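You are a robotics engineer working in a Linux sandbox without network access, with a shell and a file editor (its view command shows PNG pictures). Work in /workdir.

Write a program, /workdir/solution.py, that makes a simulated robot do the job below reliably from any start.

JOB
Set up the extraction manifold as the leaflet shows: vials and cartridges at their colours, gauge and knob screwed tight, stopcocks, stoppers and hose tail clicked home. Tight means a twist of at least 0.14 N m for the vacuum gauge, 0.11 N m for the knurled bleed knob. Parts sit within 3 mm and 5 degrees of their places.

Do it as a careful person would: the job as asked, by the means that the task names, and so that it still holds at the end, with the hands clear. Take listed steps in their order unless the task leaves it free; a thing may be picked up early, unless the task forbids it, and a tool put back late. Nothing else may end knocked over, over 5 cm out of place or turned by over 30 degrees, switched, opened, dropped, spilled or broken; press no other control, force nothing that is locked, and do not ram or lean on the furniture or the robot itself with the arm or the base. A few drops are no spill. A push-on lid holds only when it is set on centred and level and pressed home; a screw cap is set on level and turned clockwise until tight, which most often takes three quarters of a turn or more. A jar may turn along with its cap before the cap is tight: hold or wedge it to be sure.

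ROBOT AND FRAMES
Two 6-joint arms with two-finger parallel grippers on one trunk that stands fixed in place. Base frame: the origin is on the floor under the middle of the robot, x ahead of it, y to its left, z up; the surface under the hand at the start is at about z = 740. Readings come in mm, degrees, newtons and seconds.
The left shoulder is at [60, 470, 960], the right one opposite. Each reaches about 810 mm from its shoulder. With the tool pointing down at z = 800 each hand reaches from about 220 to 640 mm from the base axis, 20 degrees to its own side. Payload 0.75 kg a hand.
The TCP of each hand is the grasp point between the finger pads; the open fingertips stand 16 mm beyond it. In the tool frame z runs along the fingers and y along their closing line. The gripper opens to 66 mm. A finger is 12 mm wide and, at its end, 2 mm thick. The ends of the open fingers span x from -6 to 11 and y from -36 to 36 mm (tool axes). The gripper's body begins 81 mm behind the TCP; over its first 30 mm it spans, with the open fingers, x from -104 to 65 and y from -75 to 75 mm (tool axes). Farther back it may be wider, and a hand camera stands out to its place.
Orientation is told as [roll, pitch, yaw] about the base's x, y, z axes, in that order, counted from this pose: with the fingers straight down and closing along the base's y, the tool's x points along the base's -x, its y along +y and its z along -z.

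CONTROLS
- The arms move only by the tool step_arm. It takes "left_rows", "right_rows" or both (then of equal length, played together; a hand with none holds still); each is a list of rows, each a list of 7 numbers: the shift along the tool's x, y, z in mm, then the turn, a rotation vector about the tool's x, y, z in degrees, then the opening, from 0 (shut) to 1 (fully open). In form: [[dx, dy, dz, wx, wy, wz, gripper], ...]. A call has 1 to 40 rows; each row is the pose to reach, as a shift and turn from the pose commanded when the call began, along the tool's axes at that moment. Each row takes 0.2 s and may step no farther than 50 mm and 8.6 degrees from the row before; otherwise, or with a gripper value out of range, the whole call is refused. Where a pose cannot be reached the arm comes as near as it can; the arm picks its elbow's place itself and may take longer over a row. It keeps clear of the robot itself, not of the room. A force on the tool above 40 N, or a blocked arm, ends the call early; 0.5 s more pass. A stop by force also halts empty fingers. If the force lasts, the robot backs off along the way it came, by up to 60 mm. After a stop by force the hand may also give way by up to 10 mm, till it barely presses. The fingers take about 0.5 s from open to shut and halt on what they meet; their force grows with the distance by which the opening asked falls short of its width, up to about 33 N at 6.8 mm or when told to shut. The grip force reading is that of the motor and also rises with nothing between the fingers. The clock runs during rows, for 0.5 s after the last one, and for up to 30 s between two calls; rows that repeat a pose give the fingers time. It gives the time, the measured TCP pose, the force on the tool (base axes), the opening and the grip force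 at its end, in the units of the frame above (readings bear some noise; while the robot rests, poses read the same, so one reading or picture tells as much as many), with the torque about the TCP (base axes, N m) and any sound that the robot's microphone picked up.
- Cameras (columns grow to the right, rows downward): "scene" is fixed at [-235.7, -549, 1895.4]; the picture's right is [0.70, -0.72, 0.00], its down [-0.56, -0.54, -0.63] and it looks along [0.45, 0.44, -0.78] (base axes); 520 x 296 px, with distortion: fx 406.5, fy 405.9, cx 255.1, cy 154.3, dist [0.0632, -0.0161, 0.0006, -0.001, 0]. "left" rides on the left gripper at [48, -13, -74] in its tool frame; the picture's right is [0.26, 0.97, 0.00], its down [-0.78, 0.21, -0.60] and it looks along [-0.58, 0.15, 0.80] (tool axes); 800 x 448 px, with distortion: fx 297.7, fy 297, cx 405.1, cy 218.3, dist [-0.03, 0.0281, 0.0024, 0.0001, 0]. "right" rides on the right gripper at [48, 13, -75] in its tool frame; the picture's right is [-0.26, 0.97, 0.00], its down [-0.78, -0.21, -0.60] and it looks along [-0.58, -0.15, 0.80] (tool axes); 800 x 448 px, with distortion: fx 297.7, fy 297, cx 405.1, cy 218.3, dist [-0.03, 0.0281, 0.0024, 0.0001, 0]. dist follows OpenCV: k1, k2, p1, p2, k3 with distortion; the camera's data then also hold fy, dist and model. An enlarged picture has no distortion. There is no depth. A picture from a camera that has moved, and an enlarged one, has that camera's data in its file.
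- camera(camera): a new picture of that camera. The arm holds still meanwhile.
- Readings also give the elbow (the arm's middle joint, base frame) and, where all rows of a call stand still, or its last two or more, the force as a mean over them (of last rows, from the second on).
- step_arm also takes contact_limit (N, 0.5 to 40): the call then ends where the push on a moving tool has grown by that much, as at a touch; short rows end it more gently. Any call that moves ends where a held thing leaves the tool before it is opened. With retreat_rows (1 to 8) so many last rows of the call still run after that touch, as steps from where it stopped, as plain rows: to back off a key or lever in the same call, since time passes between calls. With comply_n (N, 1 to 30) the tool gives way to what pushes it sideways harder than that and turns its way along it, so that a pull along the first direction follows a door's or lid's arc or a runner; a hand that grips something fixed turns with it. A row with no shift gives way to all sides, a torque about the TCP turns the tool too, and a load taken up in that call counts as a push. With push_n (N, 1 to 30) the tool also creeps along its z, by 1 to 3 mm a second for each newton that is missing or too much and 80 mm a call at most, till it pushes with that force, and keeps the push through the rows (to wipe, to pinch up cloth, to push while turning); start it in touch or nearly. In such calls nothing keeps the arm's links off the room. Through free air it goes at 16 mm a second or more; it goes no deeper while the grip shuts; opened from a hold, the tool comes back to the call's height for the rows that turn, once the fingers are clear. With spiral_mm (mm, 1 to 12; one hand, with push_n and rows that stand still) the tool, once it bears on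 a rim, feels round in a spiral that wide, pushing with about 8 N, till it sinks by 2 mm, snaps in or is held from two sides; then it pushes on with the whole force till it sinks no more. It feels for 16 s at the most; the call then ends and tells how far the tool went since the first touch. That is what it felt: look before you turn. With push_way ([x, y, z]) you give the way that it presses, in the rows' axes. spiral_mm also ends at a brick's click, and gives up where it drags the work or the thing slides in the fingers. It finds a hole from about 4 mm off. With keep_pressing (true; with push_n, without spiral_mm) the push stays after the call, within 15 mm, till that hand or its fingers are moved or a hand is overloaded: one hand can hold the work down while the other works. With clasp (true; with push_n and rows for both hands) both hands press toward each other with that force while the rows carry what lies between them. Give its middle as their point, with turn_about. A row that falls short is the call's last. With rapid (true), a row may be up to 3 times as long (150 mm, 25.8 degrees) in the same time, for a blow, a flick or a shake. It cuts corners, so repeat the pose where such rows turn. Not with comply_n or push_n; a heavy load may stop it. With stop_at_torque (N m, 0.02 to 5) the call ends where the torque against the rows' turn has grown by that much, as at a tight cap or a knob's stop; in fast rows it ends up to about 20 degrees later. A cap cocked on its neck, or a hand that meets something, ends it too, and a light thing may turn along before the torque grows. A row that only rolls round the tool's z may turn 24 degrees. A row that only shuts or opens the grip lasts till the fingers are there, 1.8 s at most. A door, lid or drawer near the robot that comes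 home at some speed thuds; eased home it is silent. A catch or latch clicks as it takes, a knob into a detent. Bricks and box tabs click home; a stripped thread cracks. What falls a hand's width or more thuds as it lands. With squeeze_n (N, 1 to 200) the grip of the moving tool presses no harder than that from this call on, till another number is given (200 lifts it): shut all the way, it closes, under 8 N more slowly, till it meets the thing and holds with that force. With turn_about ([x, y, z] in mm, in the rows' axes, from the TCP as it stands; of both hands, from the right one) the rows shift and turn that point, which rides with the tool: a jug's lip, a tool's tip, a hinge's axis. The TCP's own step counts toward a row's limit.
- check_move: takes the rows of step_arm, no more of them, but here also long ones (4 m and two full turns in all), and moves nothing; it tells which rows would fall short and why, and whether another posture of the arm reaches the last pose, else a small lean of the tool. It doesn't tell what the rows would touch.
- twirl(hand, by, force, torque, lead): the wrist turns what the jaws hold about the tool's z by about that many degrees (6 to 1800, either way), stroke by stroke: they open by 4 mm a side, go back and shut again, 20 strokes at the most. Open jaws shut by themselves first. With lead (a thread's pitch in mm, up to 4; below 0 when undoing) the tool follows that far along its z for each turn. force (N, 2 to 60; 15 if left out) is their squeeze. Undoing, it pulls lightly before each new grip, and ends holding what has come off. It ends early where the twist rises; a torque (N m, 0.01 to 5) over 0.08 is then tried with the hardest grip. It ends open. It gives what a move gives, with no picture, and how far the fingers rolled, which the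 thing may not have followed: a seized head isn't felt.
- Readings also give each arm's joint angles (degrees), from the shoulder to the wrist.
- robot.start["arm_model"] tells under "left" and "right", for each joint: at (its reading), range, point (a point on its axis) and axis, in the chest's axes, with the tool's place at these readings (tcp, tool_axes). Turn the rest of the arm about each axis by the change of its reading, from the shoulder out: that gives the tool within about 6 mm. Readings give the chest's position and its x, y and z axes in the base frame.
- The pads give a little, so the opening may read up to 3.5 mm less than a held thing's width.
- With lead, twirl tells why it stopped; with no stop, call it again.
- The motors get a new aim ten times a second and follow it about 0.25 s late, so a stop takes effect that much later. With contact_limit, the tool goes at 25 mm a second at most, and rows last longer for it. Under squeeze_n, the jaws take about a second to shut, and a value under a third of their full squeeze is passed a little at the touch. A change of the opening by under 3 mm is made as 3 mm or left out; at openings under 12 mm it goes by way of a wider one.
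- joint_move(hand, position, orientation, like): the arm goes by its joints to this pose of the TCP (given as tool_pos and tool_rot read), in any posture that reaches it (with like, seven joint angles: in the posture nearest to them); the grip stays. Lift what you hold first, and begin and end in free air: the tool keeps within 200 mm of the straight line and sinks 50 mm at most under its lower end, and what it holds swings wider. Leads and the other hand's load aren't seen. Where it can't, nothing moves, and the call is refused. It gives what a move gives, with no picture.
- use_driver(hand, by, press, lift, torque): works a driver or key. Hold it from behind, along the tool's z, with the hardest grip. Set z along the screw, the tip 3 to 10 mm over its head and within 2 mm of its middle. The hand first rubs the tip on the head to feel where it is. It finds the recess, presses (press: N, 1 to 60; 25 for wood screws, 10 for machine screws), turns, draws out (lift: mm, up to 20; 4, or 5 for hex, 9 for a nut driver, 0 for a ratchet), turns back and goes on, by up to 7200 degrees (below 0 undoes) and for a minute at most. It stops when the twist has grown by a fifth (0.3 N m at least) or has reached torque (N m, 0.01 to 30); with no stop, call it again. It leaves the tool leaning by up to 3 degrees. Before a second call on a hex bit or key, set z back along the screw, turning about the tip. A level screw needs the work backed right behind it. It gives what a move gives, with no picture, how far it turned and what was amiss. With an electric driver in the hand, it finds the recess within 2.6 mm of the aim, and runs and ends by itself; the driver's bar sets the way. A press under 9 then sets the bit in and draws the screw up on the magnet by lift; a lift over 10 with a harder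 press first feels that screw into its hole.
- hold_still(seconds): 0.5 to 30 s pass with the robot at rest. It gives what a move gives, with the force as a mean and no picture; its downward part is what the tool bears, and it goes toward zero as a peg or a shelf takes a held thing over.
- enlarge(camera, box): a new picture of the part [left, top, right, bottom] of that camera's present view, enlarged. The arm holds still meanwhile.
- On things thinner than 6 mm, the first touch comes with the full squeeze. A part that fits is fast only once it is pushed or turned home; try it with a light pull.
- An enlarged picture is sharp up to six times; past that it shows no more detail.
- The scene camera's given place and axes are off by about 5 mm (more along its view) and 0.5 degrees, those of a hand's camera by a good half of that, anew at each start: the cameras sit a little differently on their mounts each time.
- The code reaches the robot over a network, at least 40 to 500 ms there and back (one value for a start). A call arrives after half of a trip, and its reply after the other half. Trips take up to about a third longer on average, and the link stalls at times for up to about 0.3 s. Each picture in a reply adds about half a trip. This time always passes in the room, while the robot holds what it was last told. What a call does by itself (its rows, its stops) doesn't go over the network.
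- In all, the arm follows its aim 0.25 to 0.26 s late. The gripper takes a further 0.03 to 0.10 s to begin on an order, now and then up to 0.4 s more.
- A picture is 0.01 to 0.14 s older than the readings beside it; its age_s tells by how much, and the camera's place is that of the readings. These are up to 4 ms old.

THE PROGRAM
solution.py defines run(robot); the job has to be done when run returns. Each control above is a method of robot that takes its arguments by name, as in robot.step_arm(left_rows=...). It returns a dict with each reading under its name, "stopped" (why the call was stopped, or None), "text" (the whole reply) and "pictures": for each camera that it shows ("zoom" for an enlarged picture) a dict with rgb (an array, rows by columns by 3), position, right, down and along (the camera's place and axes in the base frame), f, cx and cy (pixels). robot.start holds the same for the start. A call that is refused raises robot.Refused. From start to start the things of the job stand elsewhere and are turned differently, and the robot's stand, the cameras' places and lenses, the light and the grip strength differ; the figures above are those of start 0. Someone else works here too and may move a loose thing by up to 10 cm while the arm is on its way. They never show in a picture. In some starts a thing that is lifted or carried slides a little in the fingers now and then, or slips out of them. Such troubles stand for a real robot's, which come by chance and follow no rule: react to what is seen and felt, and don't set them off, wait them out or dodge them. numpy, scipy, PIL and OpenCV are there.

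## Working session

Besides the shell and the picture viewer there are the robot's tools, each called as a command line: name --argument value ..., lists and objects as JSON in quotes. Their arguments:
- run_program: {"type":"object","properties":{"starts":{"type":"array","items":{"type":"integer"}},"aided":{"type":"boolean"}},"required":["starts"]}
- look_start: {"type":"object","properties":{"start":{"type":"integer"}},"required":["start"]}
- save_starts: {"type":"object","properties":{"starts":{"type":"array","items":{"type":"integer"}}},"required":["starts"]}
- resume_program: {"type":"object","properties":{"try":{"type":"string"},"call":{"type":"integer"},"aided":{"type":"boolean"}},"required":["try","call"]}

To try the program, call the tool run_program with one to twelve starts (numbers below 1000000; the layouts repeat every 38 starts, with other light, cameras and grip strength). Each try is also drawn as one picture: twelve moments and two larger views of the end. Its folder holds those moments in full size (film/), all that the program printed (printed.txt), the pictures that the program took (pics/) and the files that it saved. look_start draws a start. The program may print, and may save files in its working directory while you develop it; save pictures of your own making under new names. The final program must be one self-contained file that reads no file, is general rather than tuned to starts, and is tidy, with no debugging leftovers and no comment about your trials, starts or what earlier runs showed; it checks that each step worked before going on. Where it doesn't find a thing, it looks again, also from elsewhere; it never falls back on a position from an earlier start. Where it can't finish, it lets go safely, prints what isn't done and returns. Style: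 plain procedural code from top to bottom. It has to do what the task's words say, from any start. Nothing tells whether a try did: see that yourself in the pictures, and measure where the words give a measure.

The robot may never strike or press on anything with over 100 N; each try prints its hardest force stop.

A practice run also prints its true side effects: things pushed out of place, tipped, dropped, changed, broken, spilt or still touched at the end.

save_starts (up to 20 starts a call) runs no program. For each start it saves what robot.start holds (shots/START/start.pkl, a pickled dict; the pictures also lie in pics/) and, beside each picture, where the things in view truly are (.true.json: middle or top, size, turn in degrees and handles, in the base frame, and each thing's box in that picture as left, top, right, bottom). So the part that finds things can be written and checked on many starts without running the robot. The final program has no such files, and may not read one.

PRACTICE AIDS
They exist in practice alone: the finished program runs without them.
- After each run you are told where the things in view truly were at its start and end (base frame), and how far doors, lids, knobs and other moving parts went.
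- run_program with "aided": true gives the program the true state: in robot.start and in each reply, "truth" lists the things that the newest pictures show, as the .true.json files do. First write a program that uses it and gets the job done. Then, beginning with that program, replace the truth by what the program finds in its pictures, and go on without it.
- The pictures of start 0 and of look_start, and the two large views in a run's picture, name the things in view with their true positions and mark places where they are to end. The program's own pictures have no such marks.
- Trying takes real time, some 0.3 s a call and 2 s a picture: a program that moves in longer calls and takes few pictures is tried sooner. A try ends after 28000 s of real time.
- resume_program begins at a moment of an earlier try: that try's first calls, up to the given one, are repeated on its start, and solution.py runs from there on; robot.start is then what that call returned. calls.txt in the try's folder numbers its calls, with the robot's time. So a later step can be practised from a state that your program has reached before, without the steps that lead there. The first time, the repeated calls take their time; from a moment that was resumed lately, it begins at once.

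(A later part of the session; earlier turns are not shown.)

```bash
cd /workdir; cat src/85_slide.py src/90_job.py
```

```text
# ------------------------------------------------------------------ sliding the chamber into reach

EASY_REACH = {"gauge": 560, "knob": 500, "hose tail": 600, "port": 600}
CHAMBER_MIDDLE = np.array([54., 0, 0])
CHAMBER_OUTLINE = np.array([(*at, z) for at in lattice(348, 110, 24, 8, CHAMBER_MIDDLE[:2], rim=True) for z in (6, 34)])
WALL_GRIPS = np.array([level(x, y, RIM - 14, (yaw + flip) * DEG) @ pose(about(1, np.pi + tilt * DEG)) @ shift(-PAD_MIDDLE, 0, 4 - FINGERTIP)
                       for x, y, yaw in [*[(x, y, 0) for x in (-90, -45, 0, 45, 90) for y in (-51, 51)],
                                         *[(x, y, 90) for x in (-116, 116) for y in (-24, 0, 24)]]
                       for flip in (0, 180) for tilt in range(-45, 46, 15)])


def displacement(chamber, poses):
    """How far the chamber has been slid in all when it is at the poses, as a share of the shift or turn that is allowed."""
    ends, slid = np.array([0 * CHAMBER_MIDDLE, CHAMBER_MIDDLE]), S.slid @ inv(chamber.T) @ poses
    return np.maximum(norm(apply(slid, ends) - ends).max(-1) / 50, abs(yaw_of(slid)) / (30 * DEG))


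def strain_at(spots, easy):
    """A cost for poses of the chamber: how far some spots of it lie beyond an easy reach."""
    def cost(poses):
        apart = np.min([norm((apply(poses, np.c_[spots, np.zeros(len(spots))]) - SHOULDER[hand])[..., :2]) for hand in HANDS], 0)
        return ((np.maximum(apart - easy, 0) / 40) ** 2).sum(-1)
    return cost


def crowding(thing):
    """A cost for poses of the chamber: how little room they leave the hand to get at a part."""
    return lambda poses: (np.maximum(150 - norm((apply(poses, CHAMBER_OUTLINE) - middle_of(thing))[..., :2]).min(-1), 0) / 12) ** 2


def plan_slide(chamber, hindrance, for_good):
    """A hand, its grip on a wall and the chamber's way to where it hinders less; None if it isn't worth it."""
    def strain(poses, allowed):
        beyond = np.maximum(displacement(chamber, poses) - allowed, 0)
        return hindrance(poses) + (60 * np.sign(beyond) + 60 * beyond if for_good else np.sign(beyond))

    def ways(moves, count):
        x, y, yaw = np.moveaxis(moves[:, None] * np.linspace(0, 1, count)[:, None], -1, 0)
        return chamber.T @ shift(*CHAMBER_MIDDLE) @ level(x, y, 0, yaw) @ shift(*-CHAMBER_MIDDLE)

    moves = S.random.normal(size=(6000, 3)) * [55, 55, 22 * DEG]
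    lengths = norm(moves * [1, 1, 110])
    costs = strain(ways(moves, 2)[:, 1], .65) + lengths / 50
    order = costs.argsort()[:1500]
    order = order[costs[order] < strain(chamber.T, .85) - 2.5]
    X = apply(ways(moves[order], 7), CHAMBER_OUTLINE)
    others = [t for t in obstacles(chamber) if t.T[2, 3] < TABLE + 5 or not within(chamber, t.T[:2, 3], 0)]
    room = clearance(X.reshape(-1, *CHAMBER_OUTLINE.shape), 0, others, 0).reshape(-1, 7)
    on_table = look_up(S.table_top, (X[:, -1, :, :2] - BENCH[0]) / 4, 0).all(-1)
    slides = []
    for k in order[on_table & (room >= np.minimum(14, room[:, :1] + np.arange(7))).all(1)][:12]:
        way, lever = ways(moves[k:k + 1], 4)[0], WALL_GRIPS[:, :2, 3] - CHAMBER_MIDDLE[:2]
        twist = abs(110 ** 2 * moves[k, 2] - lever[:, 0] * moves[k, 1] + lever[:, 1] * moves[k, 0]) / lengths[k]
        trailing = (51 * abs(moves[k, 1]) - lever[:, 1] * moves[k, 1]) / lengths[k]  # pushed from behind, it tips and jams
        for hand in HANDS:
            cost = np.max([rate_tools(hand, T @ WALL_GRIPS, 45, 28, 25, [chamber] * bool(n)) for n, T in enumerate(way)], 0)
            cost += twist / 20 + trailing / 12
            slides.append(Record(cost=cost.min() + costs[k], hand=hand, grip=WALL_GRIPS[cost.argmin()], way=way))
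    slide = min(slides, key=lambda s: s.cost, default=None)
    note("slide", strain(chamber.T, .85), displacement(chamber, chamber.T), len(order), slide and (slide.hand, slide.grip[:3, 3].round(), slide.cost, gap(chamber.T, slide.way[-1]) * [1, 1, 1, 57, 57, 57]))
    return slide if slide and np.isfinite(slide.cost) else None


def slide_chamber(hindrance, for_good=False):
    """Slides the chamber to where a cost of its pose is low; if for good, it must end near where it first stood."""
    chamber = known("chamber")[0]
    for _ in range(8 if for_good else 4):
        S.cramped = 0
        slide = plan_slide(chamber, hindrance, for_good)
        if not slide:
            return
        if relocate(chamber):
            continue
        hand, before = slide.hand, chamber.T
        try:
            activate(hand)
            travel(hand, joints_for(hand, chamber.T @ slide.grip @ shift(0, 0, -45)), 28)
            arrive(hand, chamber.T @ slide.grip, EZ[None] * 10, 1.5)
            set_fingers(hand, 0, squeeze_n=200)
            note("  wall", S.width[hand])
            if gripping(hand, 4.3) and not follow(hand, joints_for(hand, slide.way @ slide.grip), 5, 2, learn=False, push=-4)["stopped"]:
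                move_plate(chamber, slide.way[-1])
            ease(hand)
            set_fingers(hand, 28)
            glide(hand, tool(hand) @ shift(0, 0, -45))
        except Trouble:
            note("!!", sys.exc_info()[1])
            withdraw(hand)
        relocate(chamber)
        S.slid = S.slid @ inv(before) @ chamber.T
        note("  slid", gap(slide.way[-1], chamber.T) * [1, 1, 1, 57, 57, 57])


# ------------------------------------------------------------------ when things go otherwise

def seek_nearby(view, plate):
    """Seeks a plate round its last place and makes sure of it in a closer view; tells whether it was found."""
    on_chamber = plate.kind in SEAT_HEIGHTS and within(known("chamber")[0], plate.T[:2, 3], 40)
    for height in [TABLE + SEAT_HEIGHTS[plate.kind], TABLE] if on_chamber else [TABLE]:
        fit = seek_plate(plate.kind, view, plate.T[:2, 3] + [[-150], [150]], height)
        if fit:
            T = level(*fit.T[:2, 3], height, yaw_of(fit.T))
            for closer in close_views(apply(T @ inv(plate.T), middle_of(plate)), 1, 1.3, S.things, (220, 280)):
                fit = fit_plate([closer], plate, T, 10)
                if fit.there:
                    move_plate(plate, fit.T)
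                    plate.stay = Record(height=height)
                    return True
    return False


def relocate(plate):
    """Finds a plate anew near where it was; tells whether it has moved."""
    before = plate.T
    for attempt in range(6):
        point = middle_of(plate) + np.r_[S.random.normal(0, 15 * attempt, 2), 0]
        for view in close_views(point, 1, 1, S.things, (250 + 25 * attempt, 330 + 25 * attempt), 15):
            if refit_plate([view], plate, 10 if plate.kind == "chamber" else 3) or refit_plate([view], plate, 16) or seek_nearby(view, plate):
                return norm(gap(before, plate.T) * [1, 1, 1, 100, 100, 100]) > 4
    raise Trouble(f"the {plate.kind} is nowhere to be seen")


def pin_down(hand, chamber):
    """Measures the chamber's pose from three sides, since one view may take the inner edge of a glass wall for the outer."""
    for _ in range(3):
        views = overlook(hand, [apply(chamber.T, [x, 0, 0])[:2] for x in (70, 10, 40)])
        if views and refit_plate(views, chamber, 10):
            return
        relocate(chamber)


def plate_under(thing):
    kinds = ["chamber"] if thing.kind in PLATES else PLATES
    under = [t for t in S.things if t.kind in kinds and t.T[2, 3] < thing.T[2, 3] - 2 and within(t, thing.T[:2, 3], 0)]
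    return max(under, key=lambda t: t.T[2, 3], default=None)


def look_again(thing, with_plate):
    """Looks closely where a thing should be, and seeks it if it isn't there; if asked, at the plate under it first."""
    plate = plate_under(thing)
    if plate and with_plate:
        relocate(plate)
    if thing.kind in PLATES:
        relocate(thing)
        return
    fit = inspect(thing.kind, middle_of(thing), True, thing)
    if not fit and plate and not with_plate and relocate(plate):
        fit = inspect(thing.kind, middle_of(thing), True, thing)
    if fit:
        take_fit(thing, fit)
        thing.sure = True
    else:
        S.things = [t for t in S.things if t is not thing]
        search(middle_of(thing))


def dropped_into(place, thing):
    """The pose that a thing takes when it settles in a place that it is nearly in."""
    seat = pose_at(place)
    return pose(swing(thing.T[:3, 2], seat[:3, 2]) @ thing.T[:3, :3], seat[:3, 3])


def lay(hand, place):
    """Lets go of the held thing, which has been put in its place."""
    thing = S.held[hand].thing
    let_go(hand)
    thing.tried, thing.handle_seen, thing.tamped = [], False, 0
    thing.T, thing.mode, thing.sure = dropped_into(place, thing), place.mode, False
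    if thing.kind in PLATES:
        thing.T, thing.stay = pose_at(place), Record(height=TABLE + SEAT_HEIGHTS[thing.kind] * bool(place.plate))


def any_stance(hand, place):
    """Places over the same spot for the held thing as it sits in a hand that points downward."""
    held, floor = S.held[hand], TABLE + TRAY_TOP * within(known("tray")[0], pose_at(place)[:2, 3], 0)
    for tilt in (0, 25, -25):
        R = pose(about(2, S.random.uniform(-1.5, 1.5)) @ about(1, tilt * DEG) @ TOOL_DOWN)
        lowest = apply(R @ held.grip, np.vstack([p.points for p in held.thing.shape]))[:, 2].min()
        fall = max(0, lowest + 2 - apply(R, hand_balls(FULL_OPENING)[:, :3])[:, 2].min())
        middle = apply(R @ held.grip, EZ * HEIGHT[held.thing.kind] / 2)
        yield place_on(None, shift(*pose_at(place)[:2, 3] - middle[:2], floor + fall - lowest) @ R @ held.grip, 0, cost=15 + fall)


def set_aside(hand):
    """Puts the held thing down wherever the hand can."""
    thing = S.held[hand].thing
    if thing.kind in PLATES:
        places = [place_on(None, thing.origin, 0)]
    else:
        spots = free_spots(thing, 40)
        places = free_holes(thing) + spots + [place for spot in spots[::4] for place in any_stance(hand, spot)]
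    place = min(places, key=lambda p: rate_turns(hand, p)[1].min() + p.cost)
    put(hand, place)
    lay(hand, place)


def withdraw(hand):
    """Backs a hand out of whatever it may be touching."""
    ease(hand)
    held = S.held[hand]
    if held and not gripping(hand, held.radius):
        S.held[hand], S.load[hand] = None, 0.
        if norm((held.thing.T - pose_at(held.place))[:3, 3]) < 15:
            held.thing.T = dropped_into(held.place, held.thing)
    if not S.held[hand] and S.opening[hand] == 0:
        set_fingers(hand, min(FULL_OPENING, S.width[hand] + 14))
    ways = np.array([shift(0, 0, 20) @ tool(hand), tool(hand) @ shift(0, 0, -30)][:1 if S.held[hand] else 2])
    q = joints_for(hand, ways)
    q = q[leeway(q) > -3 * DEG]
    if len(q) and room_at(hand, S.q[hand][None])[0] < 15:
        follow(hand, q[room_at(hand, q).argmax()][None], 7, learn=False)
    resync(hand)


def back_off():
    for hand in HANDS:
        if not parked(hand):
            withdraw(hand)


def take_stock():
    """Empties the hands, and looks for the things whose places are in doubt."""
    for hand in HANDS:
        if S.held[hand]:
            set_aside(hand)
    for thing in [t for t in S.things if t.doubted]:
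        thing.doubted = False
        look_again(thing, True)


# ------------------------------------------------------------------ the job

SEAT_HEIGHTS = {"carrier": 8., "cover": 91.}
CARRIER_FLOOR = 4.
SNAP_FORCES = (14, 19, 23, 27)


def seats():
    """For each step of the leaflet, the kinds of things that it takes and their places."""
    chamber, carrier, cover = (known(kind)[0] for kind in ("chamber", "carrier", "cover"))
    return [[("hose tail", place_on(chamber, shift(*STUDS["hose tail"], BLOCK_TOP), 9.6))],
            [(kind, place_on(chamber, shift(*STUDS[kind], BLOCK_TOP + thread.turns * thread.pitch), 10.9 - thread.turns * thread.pitch, 22))
             for kind, thread in THREADS.items()],
            [("carrier", place_on(chamber, shift(0, 0, SEAT_HEIGHTS["carrier"]), RIM - SEAT_HEIGHTS["carrier"], 128))],
            [(colour + " vial", place_on(carrier, shift(*at, CARRIER_FLOOR), CARRIER_TOP - CARRIER_FLOOR, 122)) for colour, at in PORTS.items()],
            [("cover", place_on(chamber, shift(0, 0, SEAT_HEIGHTS["cover"]), RIM - SEAT_HEIGHTS["cover"], 44))],
            [("stopper", place_on(cover, shift(*at, PORT_TOP - 8), 8)) for at in SPARE_PORTS],
            [("stopcock", place_on(cover, shift(*at, PORT_TOP - 8), 8)) for at in PORTS.values()],
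            [(colour + " cartridge", place_on(cover, shift(*at, PORT_TOP + 20), 10)) for colour, at in PORTS.items()]]


def in_place(thing, goal):
    off = gap(pose_at(goal), thing.T)
    note("  off", thing.kind, off * [1, 1, 1, 57, 57, 57])
    if thing.turned > 90 * DEG:
        return norm(off[:2]) < 9 and thing.T[2, 2] > .9
    if thing.kind in THREADS:
        off[2] -= np.clip(off[2], goal.sunk - 10.9, 0)
    if thing.kind in SNAPPING:
        off[2] -= np.clip(off[2], 0, 1.5)
    if thing.kind == "hose tail":  # it can stand no nearer than 11 mm beside its stud
        return norm(off[:2]) < 8 and abs(off[2]) < 3 and norm(off[3:5]) < 14 * DEG
    if thing.kind == "cover":  # it can't lie level at this height but with its plug in the chamber
        return norm(off[:2]) < 7 and abs(off[2]) < 3 and norm(off[3:5]) < 1.5 * DEG and abs(off[5]) < 4 * DEG
    near, level_enough = (1.9, 2 * DEG) if thing.kind == "carrier" else (2.6, 6 * DEG)
    facing = thing.kind not in KEYED or abs(off[5]) < min(level_enough, 3.5 * DEG)
    return norm(off[:2]) < near and abs(off[2]) < 3 and norm(off[3:5]) < level_enough and facing


def next_thing(kind, goal):
    """The thing of this kind to go on with: one that is already at the goal or on its way, else the handiest."""
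    if not any(not t.home for t in known(kind)):
        search()
    loose = [t for t in known(kind) if not t.home]
    if not loose:
        raise Trouble(f"no {kind} is to be found")
    return min(loose, key=lambda t: (norm(t.T[:3, 3] - pose_at(goal)[:3, 3]) > 15, len(t.tried), -t.T[2, 2] // .5))


def carry(thing, goal):
    """Takes a thing one move nearer to its goal, or a part out of its way; tells whether it is now there."""
    kind, move = thing.kind, plan(thing, goal, (0, 1))
    if not move:
        thing.tried.append((None, np.eye(4)))
        other = in_the_way(thing)
        if other:
            carry(other, spare_place(other, thing))
            return False
        move = plan(thing, goal, (2.5,))
    thing.doubted = True
    if not move:
        if lies_loose(thing):
            shove(thing)
        raise Trouble(f"there is no grip for the {kind}")
    hand, final = move.hand, move.place is goal and not goal.mode
    if kind in PLATES:
        if thing.stay.height == TABLE:
            thing.origin = thing.T
        pin_down(hand, goal.plate)
    take(thing, move)
    put(hand, move.place)
    if final and family(kind) == "cartridge" and last_click() == "pop":
        glide(hand, shift(0, 0, 25) @ tool(hand), 6, learn=False)
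        raise Trouble(f"the stopcock under the {kind} has come loose")
    if final and kind in SNAPPING and (kind != "stopcock" or thing.handle_seen):
        press(hand, S.held[hand].grip[:3, 3], SNAP_FORCES)
    lay(hand, move.place)
    thing.fast = final and kind in SNAPPING and last_click() == "snap"
    if not refit(hand, thing) and not thing.fast:
        raise Trouble(f"the {kind} has not stayed where it was put")
    if final and (kind == "carrier" or not in_place(thing, goal)):
        seen = thing.T
        refit_plate([take_view(hand, corners(goal.plate), 1)], goal.plate, 1.5 if kind in PLATES else 3)
        thing.T = seen
        if not in_place(thing, goal) and not thing.fast:
            raise Trouble(f"the {kind} does not sit in its place")
    thing.doubted = False
    return final


def true_up(stopcock, goal):
    """Turns a stopcock that has clicked home askew, which frees it, and presses it home anew; tells whether it did."""
    fit = not stopcock.handle_seen and inspect("stopcock", middle_of(stopcock), False, stopcock)
    if fit:
        take_fit(stopcock, fit)
    note("  yaw", stopcock.handle_seen, gap(pose_at(goal), stopcock.T)[5] / DEG)
    askew = stopcock.handle_seen and abs(gap(pose_at(goal), stopcock.T)[5]) > 3.2 * DEG
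    move = askew and stopcock.trued < 3 and plan(stopcock, goal)
    if not move or move.place is not goal:
        return False
    hand, stopcock.trued = move.hand, stopcock.trued + 1
    grasp(stopcock, move)
    grip = S.held[hand].grip
    glide(hand, level(*stopcock.T[:3, 3], yaw_of(pose_at(goal))) @ inv(grip), learn=False)
    press(hand, grip[:3, 3], SNAP_FORCES)
    lay(hand, goal)
    stopcock.fast = last_click() == "snap"
    refit(hand, stopcock)
    return True


def advance(thing, goal):
    """Does the next thing that a part or plate needs; tells whether it is now in its place and fast."""
    kind = thing.kind
    if not thing.fast:
        if kind in RESTS and not thing.sure and (kind == "stopcock" and not thing.handle_seen or thing.T[2, 2] < .9):
            look_again(thing, False)
            return False
        if (thing.tamped == 2 or not in_place(thing, goal)) and not carry(thing, goal):
            return False
    if kind in SNAPPING and not thing.fast:
        if kind == "stopcock" and not thing.handle_seen and not thing.sure:
            return False
        thing.T, thing.tamped = dropped_into(goal, thing), thing.tamped + 1
        tamp(thing)
        thing.fast, thing.handle_seen = last_click() == "snap", False
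        if not thing.fast:
            raise Trouble(f"the {kind} has not clicked home")
    if kind == "stopcock" and true_up(thing, goal):
        return False
    if family(kind) == "cartridge" and last_click() == "pop":
        raise Trouble(f"the stopcock under the {kind} has come loose")
    if kind in THREADS:
        screw(thing)
        relocate(goal.plate)
    return True


def mend_stopcock(upper, goal):
    """Sets the stopcock anew that has come loose under a cartridge, after taking that off."""
    if norm((upper.T - pose_at(goal))[:3, 3]) < 15:
        carry(upper, spare_place(upper))
    stopcock = min(known("stopcock"), key=lambda t: norm((t.T - pose_at(goal))[:3, 3]))
    stopcock.home, stopcock.fast, stopcock.sure, stopcock.handle_seen = None, False, False, False
    deliver("stopcock", place_on(goal.plate, shift(*goal.at[:2, 3], PORT_TOP - 8), 8))
    S.heard = ""


def deliver(kind, goal):
    """Gets a thing of this kind into its place, by as many moves and new attempts as it takes."""
    troubles, S.heard = 0, ""
    for _ in range(50):
        thing = None
        try:
            take_stock()
            thing = next_thing(kind, goal)
            S.tag = kind
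            if family(kind) == "cartridge" and last_click() == "pop":
                mend_stopcock(thing, goal)
            if advance(thing, goal):
                thing.home = goal
                note("DONE", kind)
                return
        except Trouble:
            note("!!", sys.exc_info()[1])
            troubles += 1 if thing else 3
            if troubles > 12:
                raise
            if thing:
                thing.doubted = True
            back_off()
    raise Trouble(f"the {kind} could not be brought to its place")


def fetch_awkward_parts():
    """Brings those parts nearer that would be out of reach behind the finished manifold."""
    manifold = Record(T=known("chamber")[0].T, shape=MANIFOLD)
    for _ in range(8):
        try:
            take_stock()
            awkward = [t for t in S.things if family(t.kind) in ("stopper", "stopcock", "cartridge") and shut_in(t, manifold)]
            if not awkward:
                return
            thing = min(awkward, key=lambda t: len(t.tried))
            note("awkward", thing.kind, middle_of(thing))
            if thing.sure:
                thing.sure = False
                if not plan(thing, spare_place(thing)):
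                    slide_chamber(crowding(thing))
                carry(thing, spare_place(thing))
            else:
                look_again(thing, False)
        except Trouble:
            note("!!", sys.exc_info()[1])
            back_off()


def far_first(step):
    return sorted(step, key=lambda seat: -min(norm(pose_at(seat[1])[:3, 3] - SHOULDER[hand]) for hand in HANDS))


def clear_hands():
    for hand in HANDS:
        for action in (withdraw, set_aside, let_go, park):
            try:
                if S.held[hand] or action in (withdraw, park):
                    action(hand)
            except Trouble as trouble:
                print(trouble)


def do_steps(undone):
    """Takes the leaflet's steps in their order, and strikes off what is done."""
    steps = seats()
    undone[:] = [kind for step in steps for kind, _ in step]
    fetch_awkward_parts()
    slide_chamber(strain_at(list(STUDS.values()), [EASY_REACH[kind] for kind in STUDS]))
    for step in steps:
        if step[0][0] == "carrier":
            slide_chamber(strain_at(list(PORTS.values()), EASY_REACH["port"]), for_good=True)
        for kind, goal in far_first(step):
            deliver(kind, goal)
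            undone.remove(kind)


def run(robot):
    undone = ["all steps"]
    try:
        begin(robot)
        survey()
        do_steps(undone)
        print("The manifold is set up.")
    except Trouble as trouble:
        print(f"Stopped: {trouble}. Not done: {', '.join(undone)}.")
    clear_hands()
```

```bash
cd /workdir; sed -n 95,237p src/50_find.py
```

```text
def within(thing, spots, margin):
    """Which spots (... x 2) lie over a thing, or within the margin of it."""
    X = np.vstack([p.points for p in thing.shape])
    X = X @ (level(0, 0, 0, -yaw_of(thing.T)) @ thing.T)[:3, :3].T
    local = (spots - thing.T[:2, 3]) @ about(2, yaw_of(thing.T))[:2, :2]
    return ((local > X.min(0)[:2] - margin) & (local < X.max(0)[:2] + margin)).all(-1)


def views_of(point, views, count, but=(), axis=np.zeros(3)):
    """The views that show a point best, across an axis and from directions as unlike as can be."""
    rated = []
    for view in views:
        camera = camera_of(view)
        X = apply(inv(camera), point)
        around = pixels(view, X + np.c_[CIRCLE[::6] * 12, np.zeros(6)])
        if X[2] > 50 and not look_up(view.hidden, around, 1).any():
            line = np.linspace(point, camera[:3, 3], 40)[3:]
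            if all(distance_to(t, line).min() > 2 for t in S.things if not any(t is b for b in but)):
                sight = unit(point - camera[:3, 3])
                rated.append([min(view.f / norm(X), 5) ** .7 * (1.02 - dot(sight, axis) ** 2), sight, view])
    chosen, best = [], max([r[0] for r in rated], default=0)
    rated = [r for r in rated if r[0] > .25 * best]
    while rated and len(chosen) < count:
        _, sight, view = rated.pop(int(np.argmax([r[0] for r in rated])))
        chosen.append(view)
        for r in rated:
            r[0] *= min(1, .4 + angle_between(r[1], sight))
    return chosen


def agreement(view, T, shape):
    """How well the colours inside a shape's outline suit its materials, each of which counts alike."""
    labels, outlines = paint(view, T, shape)
    v, u = np.nonzero(labels)
    shown = view.hidden[v, u] == 0
    stuffs = np.array([0] + [STUFF[o[0]] for o in outlines])[labels[v, u]][shown]
    codes = colour_codes(view.rgb[v, u][shown])
    marks = []
    for k in set(stuffs) - {STUFF["clear"]}:
        suited = suits(view.hand, codes[stuffs == k], k, STUFF["ground"])
        if list(STUFF)[k] in COLOUR_PLACES:  # a label may hide a part of the band
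            suited = np.sort(suited)[len(suited) // 3:]
        marks.append((min(1, 4 * (stuffs == k).mean()), suited.mean()))
    marks.append((max(0, .8 - sum(w for w, _ in marks)), .6))
    return sum(w * m for w, m in marks) / sum(w for w, _ in marks)


HANDLE = np.array([(x, y, z) for x in (-1.2, 1.2) for y in (-11.3, -12.8) for z in (11, 15, 19, 23, 25)])


def find_handle(views, cameras, T):
    """The turn about its axis that puts a stopcock's handle where the views show it, and how plainly they show it."""
    rolls = np.arange(-36, 36) * 5 * DEG
    poses, shown = T @ pose(about(2, rolls)), 0
    for view, camera in zip(views, cameras):
        orange = look_up(material_map(view, "orange"), pixels(view, apply(inv(camera) @ poses, HANDLE)), 0)
        sight = unit(apply(inv(poses), camera[:3, 3])[:, None] - HANDLE)
        line = HANDLE + sight * np.arange(4, 40, 3)[:, None, None, None]
        behind = ((norm(line[..., :2]) < 6.3) & (line[..., 2] < 38)).any(0)
        shown = shown + np.where(behind | (orange == 0), 0, orange / 255 - .3).mean(1)
    best = (shown - .06 * abs(rolls)).argmax()
    return rolls[best], shown[best]


def with_handle(fitter, views, cameras, kind, T):
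    """The fit that a fitter gives from the pose T; for a stopcock, begun anew if the handle shows elsewhere."""
    fit = fitter(T)
    if kind == "stopcock":
        roll, shown = find_handle(views, cameras, fit.T)
        if abs(roll) > 11 * DEG:
            fit = fitter(T @ pose(about(2, roll + gap(T, fit.T)[5])))
            roll, shown = find_handle(views, cameras, fit.T)
        side_on = all(abs(unit(apply(inv(fit.T), camera[:3, 3]) - HANDLE.mean(0))[0]) > .66 for camera in cameras)
        if side_on and abs(gap(T, fit.T)[5]) < 20 * DEG:  # from the side, a small turn of the handle can't be told
            fit.T = fit.T @ pose(about(2, -gap(T, fit.T)[5]))
        fit.handle_seen = shown > .25 and abs(roll) < 11 * DEG and not side_on
        note("  handle", roll / DEG, shown, np.sqrt(np.linalg.inv(fit.firmness + np.diag([1, 1, 1, 1e3, 1e3, 1]))[5, 5]) / DEG)
    return fit


def fit_part(kind, T, views, place=(6, 6, 1), angle=(4, 4, 15), any_roll=True):
    """Fits a part to views, and rates the fit from 0 to 1."""
    cameras = [camera_of(v) for v in views]
    middle = EZ * HEIGHT[kind] / 2
    scale = max(v.f / norm(apply(T, middle) - C[:3, 3]) for v, C in zip(views, cameras))
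    first = np.clip(np.max(place) * scale, 4, 40)
    reaches = np.geomspace(first, 2, 2 + int(np.log2(first / 2)))

    def fitter(start):
        return fit_shape(views, cameras, SHAPES[kind], start, spread(start, place, angle, middle), reaches, .5)

    fit = with_handle(fitter, views, cameras, kind, T) if any_roll else fitter(T)
    colours = np.mean([agreement(v, inv(C) @ fit.T, SHAPES[kind]) for v, C in zip(views, cameras)])
    fit.rating = fit.share * np.clip(.4 + colours, 0, 1)
    return fit


def supports(region, everywhere):
    """The levels that a part may rest on in a region: height, whether it has holes, its extent, and a test of spots."""
    plates = [t for t in S.things if t.kind in PLATES or t.kind == "leaflet"]
    tops = {"tray": TRAY_TOP, **({"cover": COVER_TOP, "chamber": BLOCK_TOP} if everywhere else {})}
    levels = [(TABLE, False, region, lambda spots: ~np.any([within(t, spots, 0) for t in plates], 0))]
    for t in plates:
        low, high = bounds(t)
        extent = np.array([np.maximum(low[:2] - 4, region[0]), np.minimum(high[:2] + 4, region[1])])
        if t.kind in tops and (extent[1] > extent[0] + 4).all():
            levels.append((t.T[2, 3] + tops[t.kind], t.kind == "tray", extent, lambda spots, t=t: within(t, spots, 2)))
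    return levels


def seek_part(kind, views, region, but=(), everywhere=False, tries=5, maps=None):
    """Fits of a part to the views, best first, at places that no other known part takes."""
    others = [t for t in S.things if t.kind in RESTS and not any(t is b for b in but)]
    guesses, maps = [], {} if maps is None else maps
    for height, holed, extent, over in supports(region, everywhere):
        spots = np.indices(np.ceil((extent[1] - extent[0]) / 2).astype(int)).T * 2 + extent[0]
        allowed = over(spots) & ~np.any([np.zeros(spots.shape[:2], bool), *[within(t, spots, 3) for t in others]], 0)
        for mode in RESTS[kind]:
            if holed or not mode.sunk:
                yaws = [0] if mode.round else np.arange(24) * 15 * DEG
                for x, y, yaw, score in vote(views, part_probes(kind, mode, height), extent, 2, yaws, PART_COUNTS[kind] + 2, 20, allowed, maps):
                    guesses.append((score, mode, height, x, y, yaw))
    places, fits = [], []
    for score, mode, height, x, y, yaw in sorted(guesses, key=lambda g: -g[0]):
        first = next((p for p in places if np.hypot(p[0] - x, p[1] - y) < 20), None)
        if first is None and len(places) < tries:
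            first = x, y, score
            places.append(first)
        if first is None or score < max(.45, first[2] - .3):
            continue
        start = level(x, y, height, yaw) @ mode.T
        shown = views_of(apply(start, [0, 0, HEIGHT[kind] / 2]), views, 3, but, start[:3, 2] * (HEIGHT[kind] > 50))
        for half_turn in (0,) if mode.round or family(kind) not in ("hose tail", "stopper", "knob") else (0, np.pi):
            if shown:
                start = level(x, y, height, yaw + half_turn) @ mode.T
                fit = fit_part(kind, start, shown, any_roll=False)
                fit.rating *= np.exp(-(angle_between(fit.T[2, :3], start[2, :3]) / .4) ** 2)
                fit.rating *= .85 if mode.name == "inverted" else 1
                fit.mode, fit.height, fit.views = mode, height, shown
                fits.append(fit)
    return sorted(fits, key=lambda f: -f.rating)
```

```bash
cd /workdir; cat src/65_room.py | sed -n 1,183p; cat tools/t_way.py; grep -n "S\.\(heard\|cramped\) *=\|S = \|troubles" src/*.py
```

```text
# ------------------------------------------------------------------ keeping clear

FAR, TIP_BALLS = 60., 64
HAND_BODY = np.array([*[(x, y, -97, 17) for x in (-14, 18) for y in range(-60, 61, 20)],
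                      *[(x, y, z, 19) for x in (-45, -68, -91) for y in (-10, 10) for z in (-100, -130)],
                      (48, -13, -82, 17), (48, 13, -82, 17), (30, 0, -110, 22),
                      (0, 0, -130, 42), (0, 0, -165, 42), (0, 0, -200, 38)], float)
STAND = Record(T=np.eye(4), shape=[block(600, 1400, 772, 838, (-116, 0)), block(600, 1400, 0, 772, (-150, 0)),
                                   *[block(300, 200, 835, 915, (10, y)) for y in (-470, 470)],
                                   *[drum(None, (70, 915), (70, 1000), at=(60, y)) for y in (-470, 470)]])
WALL = Record(T=np.eye(4), shape=[block(200, 3000, 0, 1300, (980, 0))])


@lru_cache(64)
def hand_balls(width):
    """Balls (x, y, z, radius) that cover the gripper, in the tool's frame."""
    balls = []
    for z in (16.5, 11, 4, -4, -13, -24, -36, -46, -57, -68, -79):
        x0, x1, y0, y1 = (np.interp(-z, [-16.5, 38, 46, 57, 68, 80], sizes) for sizes in (
            [-2.7, -21.3, -24, -26, -28, -28], [7.2, 18, 26, 34, 28, 26], [0, 5, 6, 6, 6, 6], [1.7, 25.7, 28, 31, 33, 33]))
        section = lattice(x1 - x0, y1 - y0, 3 if z > -10 else 4, 2, ((x0 + x1) / 2, (width + y0 + y1) / 2))
        balls += [(x, side * y, z, 0) for x, y in section for side in (-1, 1)]
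    return np.vstack([balls, HAND_BODY])


def thing_balls(thing):
    """Balls that cover a thing, in its own frame."""
    balls = []
    for p in thing.shape:
        if p.solid and p.round:
            radius = min(p.half[0], p.half[2] + 3)
            rim = CIRCLE[::6] * (p.half[0] - radius) if p.half[0] > radius + 1 else np.zeros((1, 2))
            balls += [(*(p.middle[:2] + at), z, radius) for at in rim for z in np.linspace(p.low, p.high, 2 + int(p.half[2] / 8))]
        elif p.solid:
            outline = lattice(*2 * p.half[:2], *(2 + p.half[:2] // 8).astype(int), p.middle[:2], rim=True)
            balls += [(*at, z, 0) for at in outline for z in (p.low, p.high)]
    return np.array(balls)


def distance_to(thing, X):
    """Signed distance from points (n x 3) to a thing."""
    X = apply(inv(thing.T), X).astype(np.float32)
    least = np.full(len(X), 1e3, np.float32)
    for p in thing.shape:
        if p.solid:
            x, y, z = abs(X - p.middle.astype(np.float32)).T
            if p.round:
                flat = np.hypot(x, y) - p.half[0]
            else:
                x, y = x - p.half[0], y - p.half[1]
                flat = np.hypot(x.clip(0), y.clip(0)) + np.maximum(x, y).clip(None, 0)
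            z = z - p.half[2]
            least = np.minimum(least, np.hypot(flat.clip(0), z.clip(0)) + np.maximum(flat, z).clip(None, 0))
    return least


def corners(thing):
    return apply(thing.T, np.vstack([p.points[::3] for p in thing.shape]))


def bounds(thing):
    least, most = np.min([p.least for p in thing.shape], 0), np.max([p.most for p in thing.shape], 0)
    middle, half = apply(thing.T, (least + most) / 2), abs(thing.T[:3, :3]) @ (most - least) / 2
    return middle - half, middle + half


def clearance(X, radii, things, floor=TABLE):
    """For each set of balls (n x m x 3), its least distance from the things and the table, up to FAR."""
    radii = np.broadcast_to(np.float32(radii), X.shape[1])
    X = np.ascontiguousarray(np.moveaxis(X, 2, 0), np.float32)
    lowest, highest = (X - radii).min(2).T, (X + radii).max(2).T
    least = np.minimum(lowest[:, 2] - floor, FAR)
    for thing in things:
        low, high = np.float32(bounds(thing))
        sets = np.flatnonzero(np.maximum(low - highest, lowest - high).max(1) < least)
        Y = X[:, sets]
        apart = (abs(Y - (low + high)[:, None, None] / 2) - (high - low)[:, None, None] / 2).max(0) - radii
        near = apart < least[sets, None]
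        if near.any():
            apart[~near] = FAR
            apart[near] = distance_to(thing, Y[:, near].T) - radii[near.nonzero()[1]]
            least[sets] = np.minimum(least[sets], apart.min(1))
    return least


def obstacles(*but):
    held = [h.thing for h in S.held.values() if h]
    return [t for t in [STAND, WALL, *S.unknown, *S.things] if not any(t is b for b in [*but, *held])]


def arm_balls(hand, q, width=None, laden=True):
    """Balls that cover the forearm, the hand and what it holds: their middles (n x m x 3) and radii."""
    balls = hand_balls(S.width[hand] if width is None else width)
    held = S.held[hand]
    if held and laden:
        own = thing_balls(held.thing)
        balls = np.vstack([balls, np.c_[apply(held.grip, own[:, :3]), own[:, 3]]])
    points, _, T = chain(hand, q + joint_errors(hand, q))
    share = np.linspace(0, .85, 6)[:, None]
    forearm = points[:, 2:3] * (1 - share) + points[:, 3:4] * share
    return np.concatenate([apply(T, balls[:, :3]), forearm], 1), np.r_[balls[:, 3], np.full(6, 36.)]


def room_at(hand, q, but=(), width=None, laden=True, split=False):
    """How much room the arm has at each of the joint angles q (n x 6); if split, the fingertips and the rest."""
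    X, radii = arm_balls(hand, q, width, laden)
    things = obstacles(*but)
    tips, room = clearance(X[:, :TIP_BALLS], 0, things), clearance(X[:, TIP_BALLS:], radii[TIP_BALLS:], things)
    X, radii = X[:, ::4], radii[::4]
    points = chain(hand, q)[0]
    upper, offset = (points[:, 2] - points[:, 1])[:, None], X[:, :-2] - points[:, 1:2]
    share = np.clip(dot(offset, upper) / dot(upper, upper), 0, 1)[..., None]
    room = np.minimum(room, (norm(offset - share * upper) - radii[:-2]).min(1) - 45)
    Y, others = arm_balls(OTHER[hand], S.q[OTHER[hand]][None])
    Y, others = Y[0, ::5], others[::5]
    if not split and (np.maximum(Y.min(0) - X.max((0, 1)), X.min((0, 1)) - Y.max(0)) < 200).all():
        apart = np.sqrt(np.maximum(dot(X, X)[..., None] + dot(Y, Y) - 2 * X @ Y.T, 0)) - radii[:, None] - others
        room = np.minimum(room, apart.min((1, 2)) - 40)
    return (tips, room) if split else np.minimum(tips, room)


def raised(hand, q, height):
    """Joint angles with the tool up to so much higher, drawn in toward the shoulder where it must be."""
    T = forward(hand, q)
    inward = unit((SHOULDER[hand] - T[:3, 3]) * [1, 1, 0])
    for up, back in ((1, 0), (1, .3), (1, .6), (.6, .6), (.3, .6)):
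        higher = backward(hand, shift(*height * (up * EZ + back * inward)) @ T)
        if leeway(higher) > 0:
            return higher
    return q


def find_way(hand, goal, width, margin):
    """Waypoints through free air from where the arm is to the goal, or None."""
    start = S.q[hand]
    ends = room_at(hand, np.array([start, goal]), width=width)
    tips = true_tool(hand, np.array([start, goal]))[:, :3, 3]
    cruising = TABLE + (0 if S.held[hand] else 130)  # an empty hand passes over all that may have been moved

    def free(a, b):
        q = np.linspace(a, b, 3 + int(abs(b - a) @ [20, 20, 16, 9, 9, 5]))
        path = true_tool(hand, q)[:, None, :3, 3]
        if (path[:, 0, 2] < np.minimum(cruising, (tips[:, 2] - 20 + norm((path - tips)[..., :2])).min(1))).any():
            return False
        return (room_at(hand, q, width=width) >= np.minimum(margin, (ends - 2.5 + .2 * norm(path - tips)).min(1))).all()

    if free(start, goal):
        return [goal]
    for height in (50, 110, 180, 260):
        first, last = raised(hand, start, height), raised(hand, goal, height)
        for way in ([start, first, goal], [start, last, goal], [start, first, last, goal]):
            if all(free(a, b) for a, b in zip(way[:-1], way[1:])):
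                return way[1:]
    trees = [[[start]], [[goal]]]
    for turn_number in range(400):
        tree, other = trees[turn_number % 2], trees[1 - turn_number % 2]
        lure = np.clip((start + goal) / 2 + S.random.normal(size=6) * [.5, .5, .4, .5, .5, .9] - [0, .3, 0, 0, 0, 0], JOINT_LOW, JOINT_HIGH)
        branch = min(tree, key=lambda b: norm(b[-1] - lure))
        step = branch[-1] + (lure - branch[-1]) * min(1, S.random.uniform(.15, .8) / norm(lure - branch[-1]))
        if free(branch[-1], step):
            tree.append(branch + [step])
            meeting = min(other, key=lambda b: norm(b[-1] - step))
            if free(step, meeting[-1]):
                way = tree[-1] + meeting[::-1]
                return (way[::-1] if turn_number % 2 else way)[1:]
    return None


def travel(hand, goal, opening=None, **pace):
    if leeway(goal) < -4 * DEG:
        raise Trouble(f"out of the {hand} arm's reach")
    resync(hand)
    for margin in (22, 12, 5):
        way = find_way(hand, goal, max(S.width[hand], opening or 0), margin)
        if way:
            break
    else:
        raise Trouble(f"no free way for the {hand} arm")
    reply = follow(hand, np.array(way), opening=opening, **pace)
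    if reply["stopped"]:
        raise Trouble(f"the {hand} arm was stopped on its way: {reply['stopped']}")
"""dev: t_way.py RUN t : state at the last view before time t; why no way to the carrier's place"""
import sys; sys.path.insert(0,'/workdir/tools')
from lib import *
def at_time(run,t):
    D,V=restore(run,[]); v=[v for v in V if v.t<=t+.5][-1]
    r=[l[2] for l in D['log'][:v.call] if 'left_joint angles' in l[2]][-1]; take_readings(r)
    byk={}
    for k,T in v.T.values(): byk.setdefault(k,[]).append(T)
    things=[]
    for k,Ts in byk.items():
        for j,T in enumerate(Ts):
            old=known(k); th=old[j] if j<len(old) else new_thing(k); th.T=T; things.append(th)
    S.things=things; S.held=dict.fromkeys(HANDS)
    if v.held:
        th=min(known(v.held[0]),key=lambda t:norm((t.T-tool(v.hand)@v.held[1])[:3,3]))
        S.held[v.hand]=Record(thing=th,grip=v.held[1],planned=v.held[1],radius=S.width[v.hand]/2)
    return D,V,v
if __name__=='__main__':
    D,V,v=at_time(sys.argv[1],float(sys.argv[2])); hand=v.hand; held=S.held[hand]
    goal=seats()[2][0][1]; q=joints_for(hand,shift(0,0,goal.lift)@pose_at(goal)@inv(held.grip))
    print('start',S.q[hand]/DEG,tool(hand)[:3,3],'goal',q/DEG,true_tool(hand,q)[:3,3])
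    print(room_at(hand,np.array([S.q[hand],q])))
    for h in (50,110,180,260):
        a=raised(hand,S.q[hand],h); b=raised(hand,q,h); print(h,a/DEG,true_tool(hand,a)[:3,3],b/DEG,true_tool(hand,b)[:3,3])
        for x,y in ((S.q[hand],a),(a,b),(b,q)): print('   ',room_at(hand,np.linspace(x,y,12)))
    t=time.time()
    try: print([find_way(hand,q,S.width[hand],m) for m in (22,12,5)])
    except Trouble as e: print(e)
    print(time.time()-t)
src/00_head.py:9:S = Record()  # all that is known of the robot and the bench; run() fills it
src/10_maths.py:103:HANDS = ("left", "right")
src/10_maths.py:108:JOINT_AXES = (2, 1, 1, 2, 1, 2)
src/20_shapes.py:6:COLOUR_PLACES = {"red": -84., "yellow": -40., "green": 40., "blue": 84.}
src/20_shapes.py:64:PORTS = {colour: (x, 0.) for colour, x in COLOUR_PLACES.items()}
src/20_shapes.py:65:SPARE_PORTS = [(-62., 36.), (62., 36.)]
src/20_shapes.py:66:STUDS = {"gauge": (180.3, 28.2), "knob": (162.3, -32.), "hose tail": (208.3, -32.)}
src/20_shapes.py:67:TRAY_HOLES = [(x, y) for y in (90, 30) for x in (-66, -22, 22, 66)] + [(-66, -30), (-22, -30)]
src/20_shapes.py:68:TRAY_PEGS = [(50, -75), (-66, -88), (-16, -88)]
src/20_shapes.py:85:SHAPES = {
src/20_shapes.py:115:PATTERNS = {
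src/20_shapes.py:146:PLATES = ("chamber", "tray", "cover", "carrier")
src/20_shapes.py:148:STANCES = {
src/20_shapes.py:157:RESTS = {kind: [rest(kind, *stance) for stance in STANCES[family(kind)]] for kind in SHAPES if family(kind) in STANCES}
src/20_shapes.py:158:PART_COUNTS = {kind: {"stopcock": 4, "stopper": 2}.get(kind, 1) for kind in RESTS}
src/30_views.py:8:MATERIALS = {
src/40_calib.py:7:GIVING_JOINTS = np.eye(6)[[1, 2, 4]]
src/65_room.py:5:FAR, TIP_BALLS = 60., 64
src/70_survey.py:250:    S.adrift, S.heard, S.cramped = dict.fromkeys(HANDS, True), "", 0
src/72_parts.py:6:ZONES = {"left": [(330, 260), (500, 300), (480, 520), (300, 720), (480, 740)],
src/75_grips.py:6:HOLDS = {"carrier": [(9, 58, 94)], "cover": [(11.9, 40, 61.5)], "vial": [(14.1, 50, 92)], "cartridge": [(11.1, 22, 78)],
src/75_grips.py:9:AZIMUTHS = pose(about(2, np.arange(24) * 15 * DEG))
src/75_grips.py:176:    S.cramped = 1
src/75_grips.py:183:    S.cramped = 1
src/80_handle.py:6:ASIDES = lattice(10, 10, 21, 21)
src/80_handle.py:402:THREADS = {"knob": Record(pitch=1.25, turns=6, squeeze=200, twist=.15), "gauge": Record(pitch=1.5, turns=3, squeeze=18, twist=.18)}
src/80_handle.py:426:    S.cramped = stroke.cramped
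src/85_slide.py:8:WALL_GRIPS = np.array([level(x, y, RIM - 14, (yaw + flip) * DEG) @ pose(about(1, np.pi + tilt * DEG)) @ shift(-PAD_MIDDLE, 0, 4 - FINGERTIP)
src/85_slide.py:70:        S.cramped = 0
src/90_job.py:142:SEAT_HEIGHTS = {"carrier": 8., "cover": 91.}
src/90_job.py:144:SNAP_FORCES = (14, 19, 23, 27)
src/90_job.py:285:    S.heard = ""
src/90_job.py:290:    troubles, S.heard = 0, ""
src/90_job.py:305:            troubles += 1 if thing else 3
src/90_job.py:306:            if troubles > 12:
```

```bash
cd /workdir; cat tools/t_why.py; cat tools/nt.sh; ls runs | tail -14; grep -n "plan stopcock" runs/036_start110/notes.txt 2>/dev/null | cut -c1-200 | head -40; ls runs/036_start110
```

```text
"""dev: t_why.py RUN t kind [index]: the least bad grips of a thing, and what limits them"""
import sys; sys.path.insert(0,'/workdir/tools')
from t_way import *
def why(thing,n=12,cramped=1):
    S.cramped=cramped; g=grips_for(thing.kind); rows=[]
    for hand in HANDS:
        for k in range(len(g.tilt)):
            ok=np.isfinite(g.cost[k]); T=thing.T@inv(g.G[k]); op=opening_for(g.radius[k]); back=stand_off(thing.kind,g.G[k])
            q=joints_for(hand,np.stack([T,T@pose(p=-back[:,None]*EZ),shift(0,0,25)@T])); free=leeway(q).min(0)/DEG
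            for a in np.flatnonzero(ok&(free>-12)&(T[:,2,2]<.2)):
                X,rad=arm_balls(hand,q[0,a][None],op,False)
                rooms={'table':float((X[0,:,2]-rad).min()-TABLE)}
                for t in obstacles(thing):
                    r=clearance(X,rad,[t],-1e3)[0]
                    if r<12: rooms[getattr(t,'kind','STAND')]=float(r)
                rows.append((min(min(rooms.values()),free[a]+1),hand,int(g.tilt[k]),float(g.height[k]),round(float(g.radius[k])),T[a,:3,2],q[0,a]/DEG,round(free[a]),{k_:round(v,1) for k_,v in rooms.items() if v<12}))
    rows.sort(key=lambda r:-r[0])
    for r in rows[:n]: print(round(r[0],1),*r[1:])
if __name__=='__main__':
    D,V,v=at_time(sys.argv[1],float(sys.argv[2]))
    ts=[t for t in known(sys.argv[3])]; t=ts[int(sys.argv[4]) if len(sys.argv)>4 else 0]; print([middle_of(t) for t in ts]); why(t)
#!/bin/bash
awk -v a=$2 -v b=$3 '$1>=a && $1<=b' /workdir/runs/$1/notes.txt | sed 's/  */ /g; s/\[ /[/g; s/; the commanded pose is now the measured one//' | cut -c1-${4:-150}
W_start5
W_start6
W_start62
W_start64
W_start7
W_start76
W_start77
W_start79
W_start8
W_start81
W_start83
W_start84
W_start88
W_start9
456:1551 plan stopcock right tilt 20 height 29.80 grip 1.04 take 2.14 total 3.09 direct 3.09 False
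488:1610 plan stopcock right tilt 20 height 34.50 grip 1.94 take 2.77 total 4.36 direct 4.36 False
523:1676 plan stopcock right tilt 60 height 29.80 grip 3.97 take 5.30 total 14.31 direct inf (None, array([375., 161., 870.]))
546:1732 plan stopcock left tilt 0 height 25.10 grip 0.83 take 1.62 total 2.51 direct 2.51 False
574:1776 plan stopcock right tilt -110 height 34.50 grip 3.09 take 5.61 total 46.79 direct inf ('lying', array([285., -81., 747.]))
594:1824 plan stopcock right tilt 100 height 34.50 grip 3.29 take 5.03 total 44.95 direct inf ('lying', array([263.,  -5., 747.]))
619:1880 plan stopcock right tilt 100 height 34.50 grip 3.29 take 6.04 total 45.94 direct inf ('lying', array([268., -29., 747.]))
640:1934 plan stopcock right tilt 100 height 34.50 grip 3.29 take 5.30 total 45.23 direct inf ('lying', array([266., -32., 747.]))
661:1981 plan stopcock right tilt 100 height 34.50 grip 3.29 take 5.14 total 45.55 direct inf ('lying', array([273., -59., 747.]))
682:2027 plan stopcock right tilt -90 height 34.50 grip 2.44 take 5.77 total 46.26 direct inf ('lying', array([270., -91., 747.]))
703:2079 plan stopcock right tilt 100 height 34.50 grip 2.42 take 4.06 total 44.72 direct inf ('lying', array([249., -65., 747.]))
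723:2134 plan stopcock left tilt 100 height 34.50 grip 3.29 take 4.88 total 43.19 direct inf ('lying', array([264., 139., 747.]))
747:2199 plan stopcock left tilt 100 height 34.50 grip 2.42 take 5.86 total 46.11 direct inf ('lying', array([273.,  26., 747.]))
768:2246 plan stopcock left tilt 90 height 34.50 grip 3.23 take 5.84 total 45.49 direct inf ('lying', array([268.,  69., 747.]))
788:2291 plan stopcock left tilt 90 height 34.50 grip 3.23 take 6.14 total 45.82 direct inf ('lying', array([272.,  61., 747.]))
809:2337 plan stopcock left tilt 90 height 34.50 grip 3.23 take 5.82 total 46.42 direct inf ('lying', array([269.,   9., 747.]))
829:2385 plan stopcock right tilt 100 height 34.50 grip 2.42 take 5.92 total 46.37 direct inf ('lying', array([249., -43., 747.]))
844:2437 plan stopcock left tilt 100 height 34.50 grip 2.42 take 5.86 total 44.40 direct inf ('lying', array([262., 113., 747.]))
865:2494 plan stopcock left tilt 100 height 34.50 grip 2.42 take 5.15 total 45.41 direct inf ('lying', array([271.,  20., 747.]))
885:2546 plan stopcock left tilt 100 height 34.50 grip 2.42 take 5.28 total 43.57 direct inf ('lying', array([266., 161., 747.]))
907:2599 plan stopcock left tilt 100 height 34.50 grip 2.42 take 5.25 total 43.92 direct inf ('lying', array([266., 123., 747.]))
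927:2642 plan stopcock left tilt 90 height 34.50 grip 3.23 take 6.33 total 45.49 direct inf ('lying', array([273., 110., 747.]))
946:2680 plan stopcock left tilt 90 height 34.50 grip 3.23 take 5.93 total 46.00 direct inf ('lying', array([269.,  39., 747.]))
967:2723 plan stopcock left tilt 90 height 34.50 grip 3.23 take 5.83 total 45.16 direct inf ('lying', array([272., 101., 747.]))
990:2772 plan stopcock left tilt 90 height 34.50 grip 3.23 take 5.87 total 44.73 direct inf ('lying', array([283., 144., 747.]))
1011:2814 plan stopcock left tilt 90 height 34.50 grip 3.23 take 6.85 total 45.94 direct inf ('lying', array([268., 117., 747.]))
1032:2855 plan stopcock left tilt 90 height 34.50 grip 3.23 take 6.28 total 46.28 direct inf ('lying', array([279.,  52., 747.]))
1053:2896 plan stopcock left tilt 90 height 34.50 grip 3.23 take 6.22 total 45.11 direct inf ('lying', array([265., 144., 747.]))
1074:2945 plan stopcock left tilt 90 height 34.50 grip 3.23 take 6.10 total 45.19 direct inf ('lying', array([274.,  96., 747.]))
1094:2989 plan stopcock left tilt 90 height 34.50 grip 3.23 take 5.88 total 46.17 direct inf ('lying', array([264.,  41., 747.]))
1117:3038 plan stopcock left tilt 90 height 34.50 grip 3.23 take 5.78 total 45.51 direct inf ('lying', array([279.,  71., 747.]))
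calls.txt
film
film.png
log.pkl
notes.txt
pics
printed.txt
solution.py
views
```

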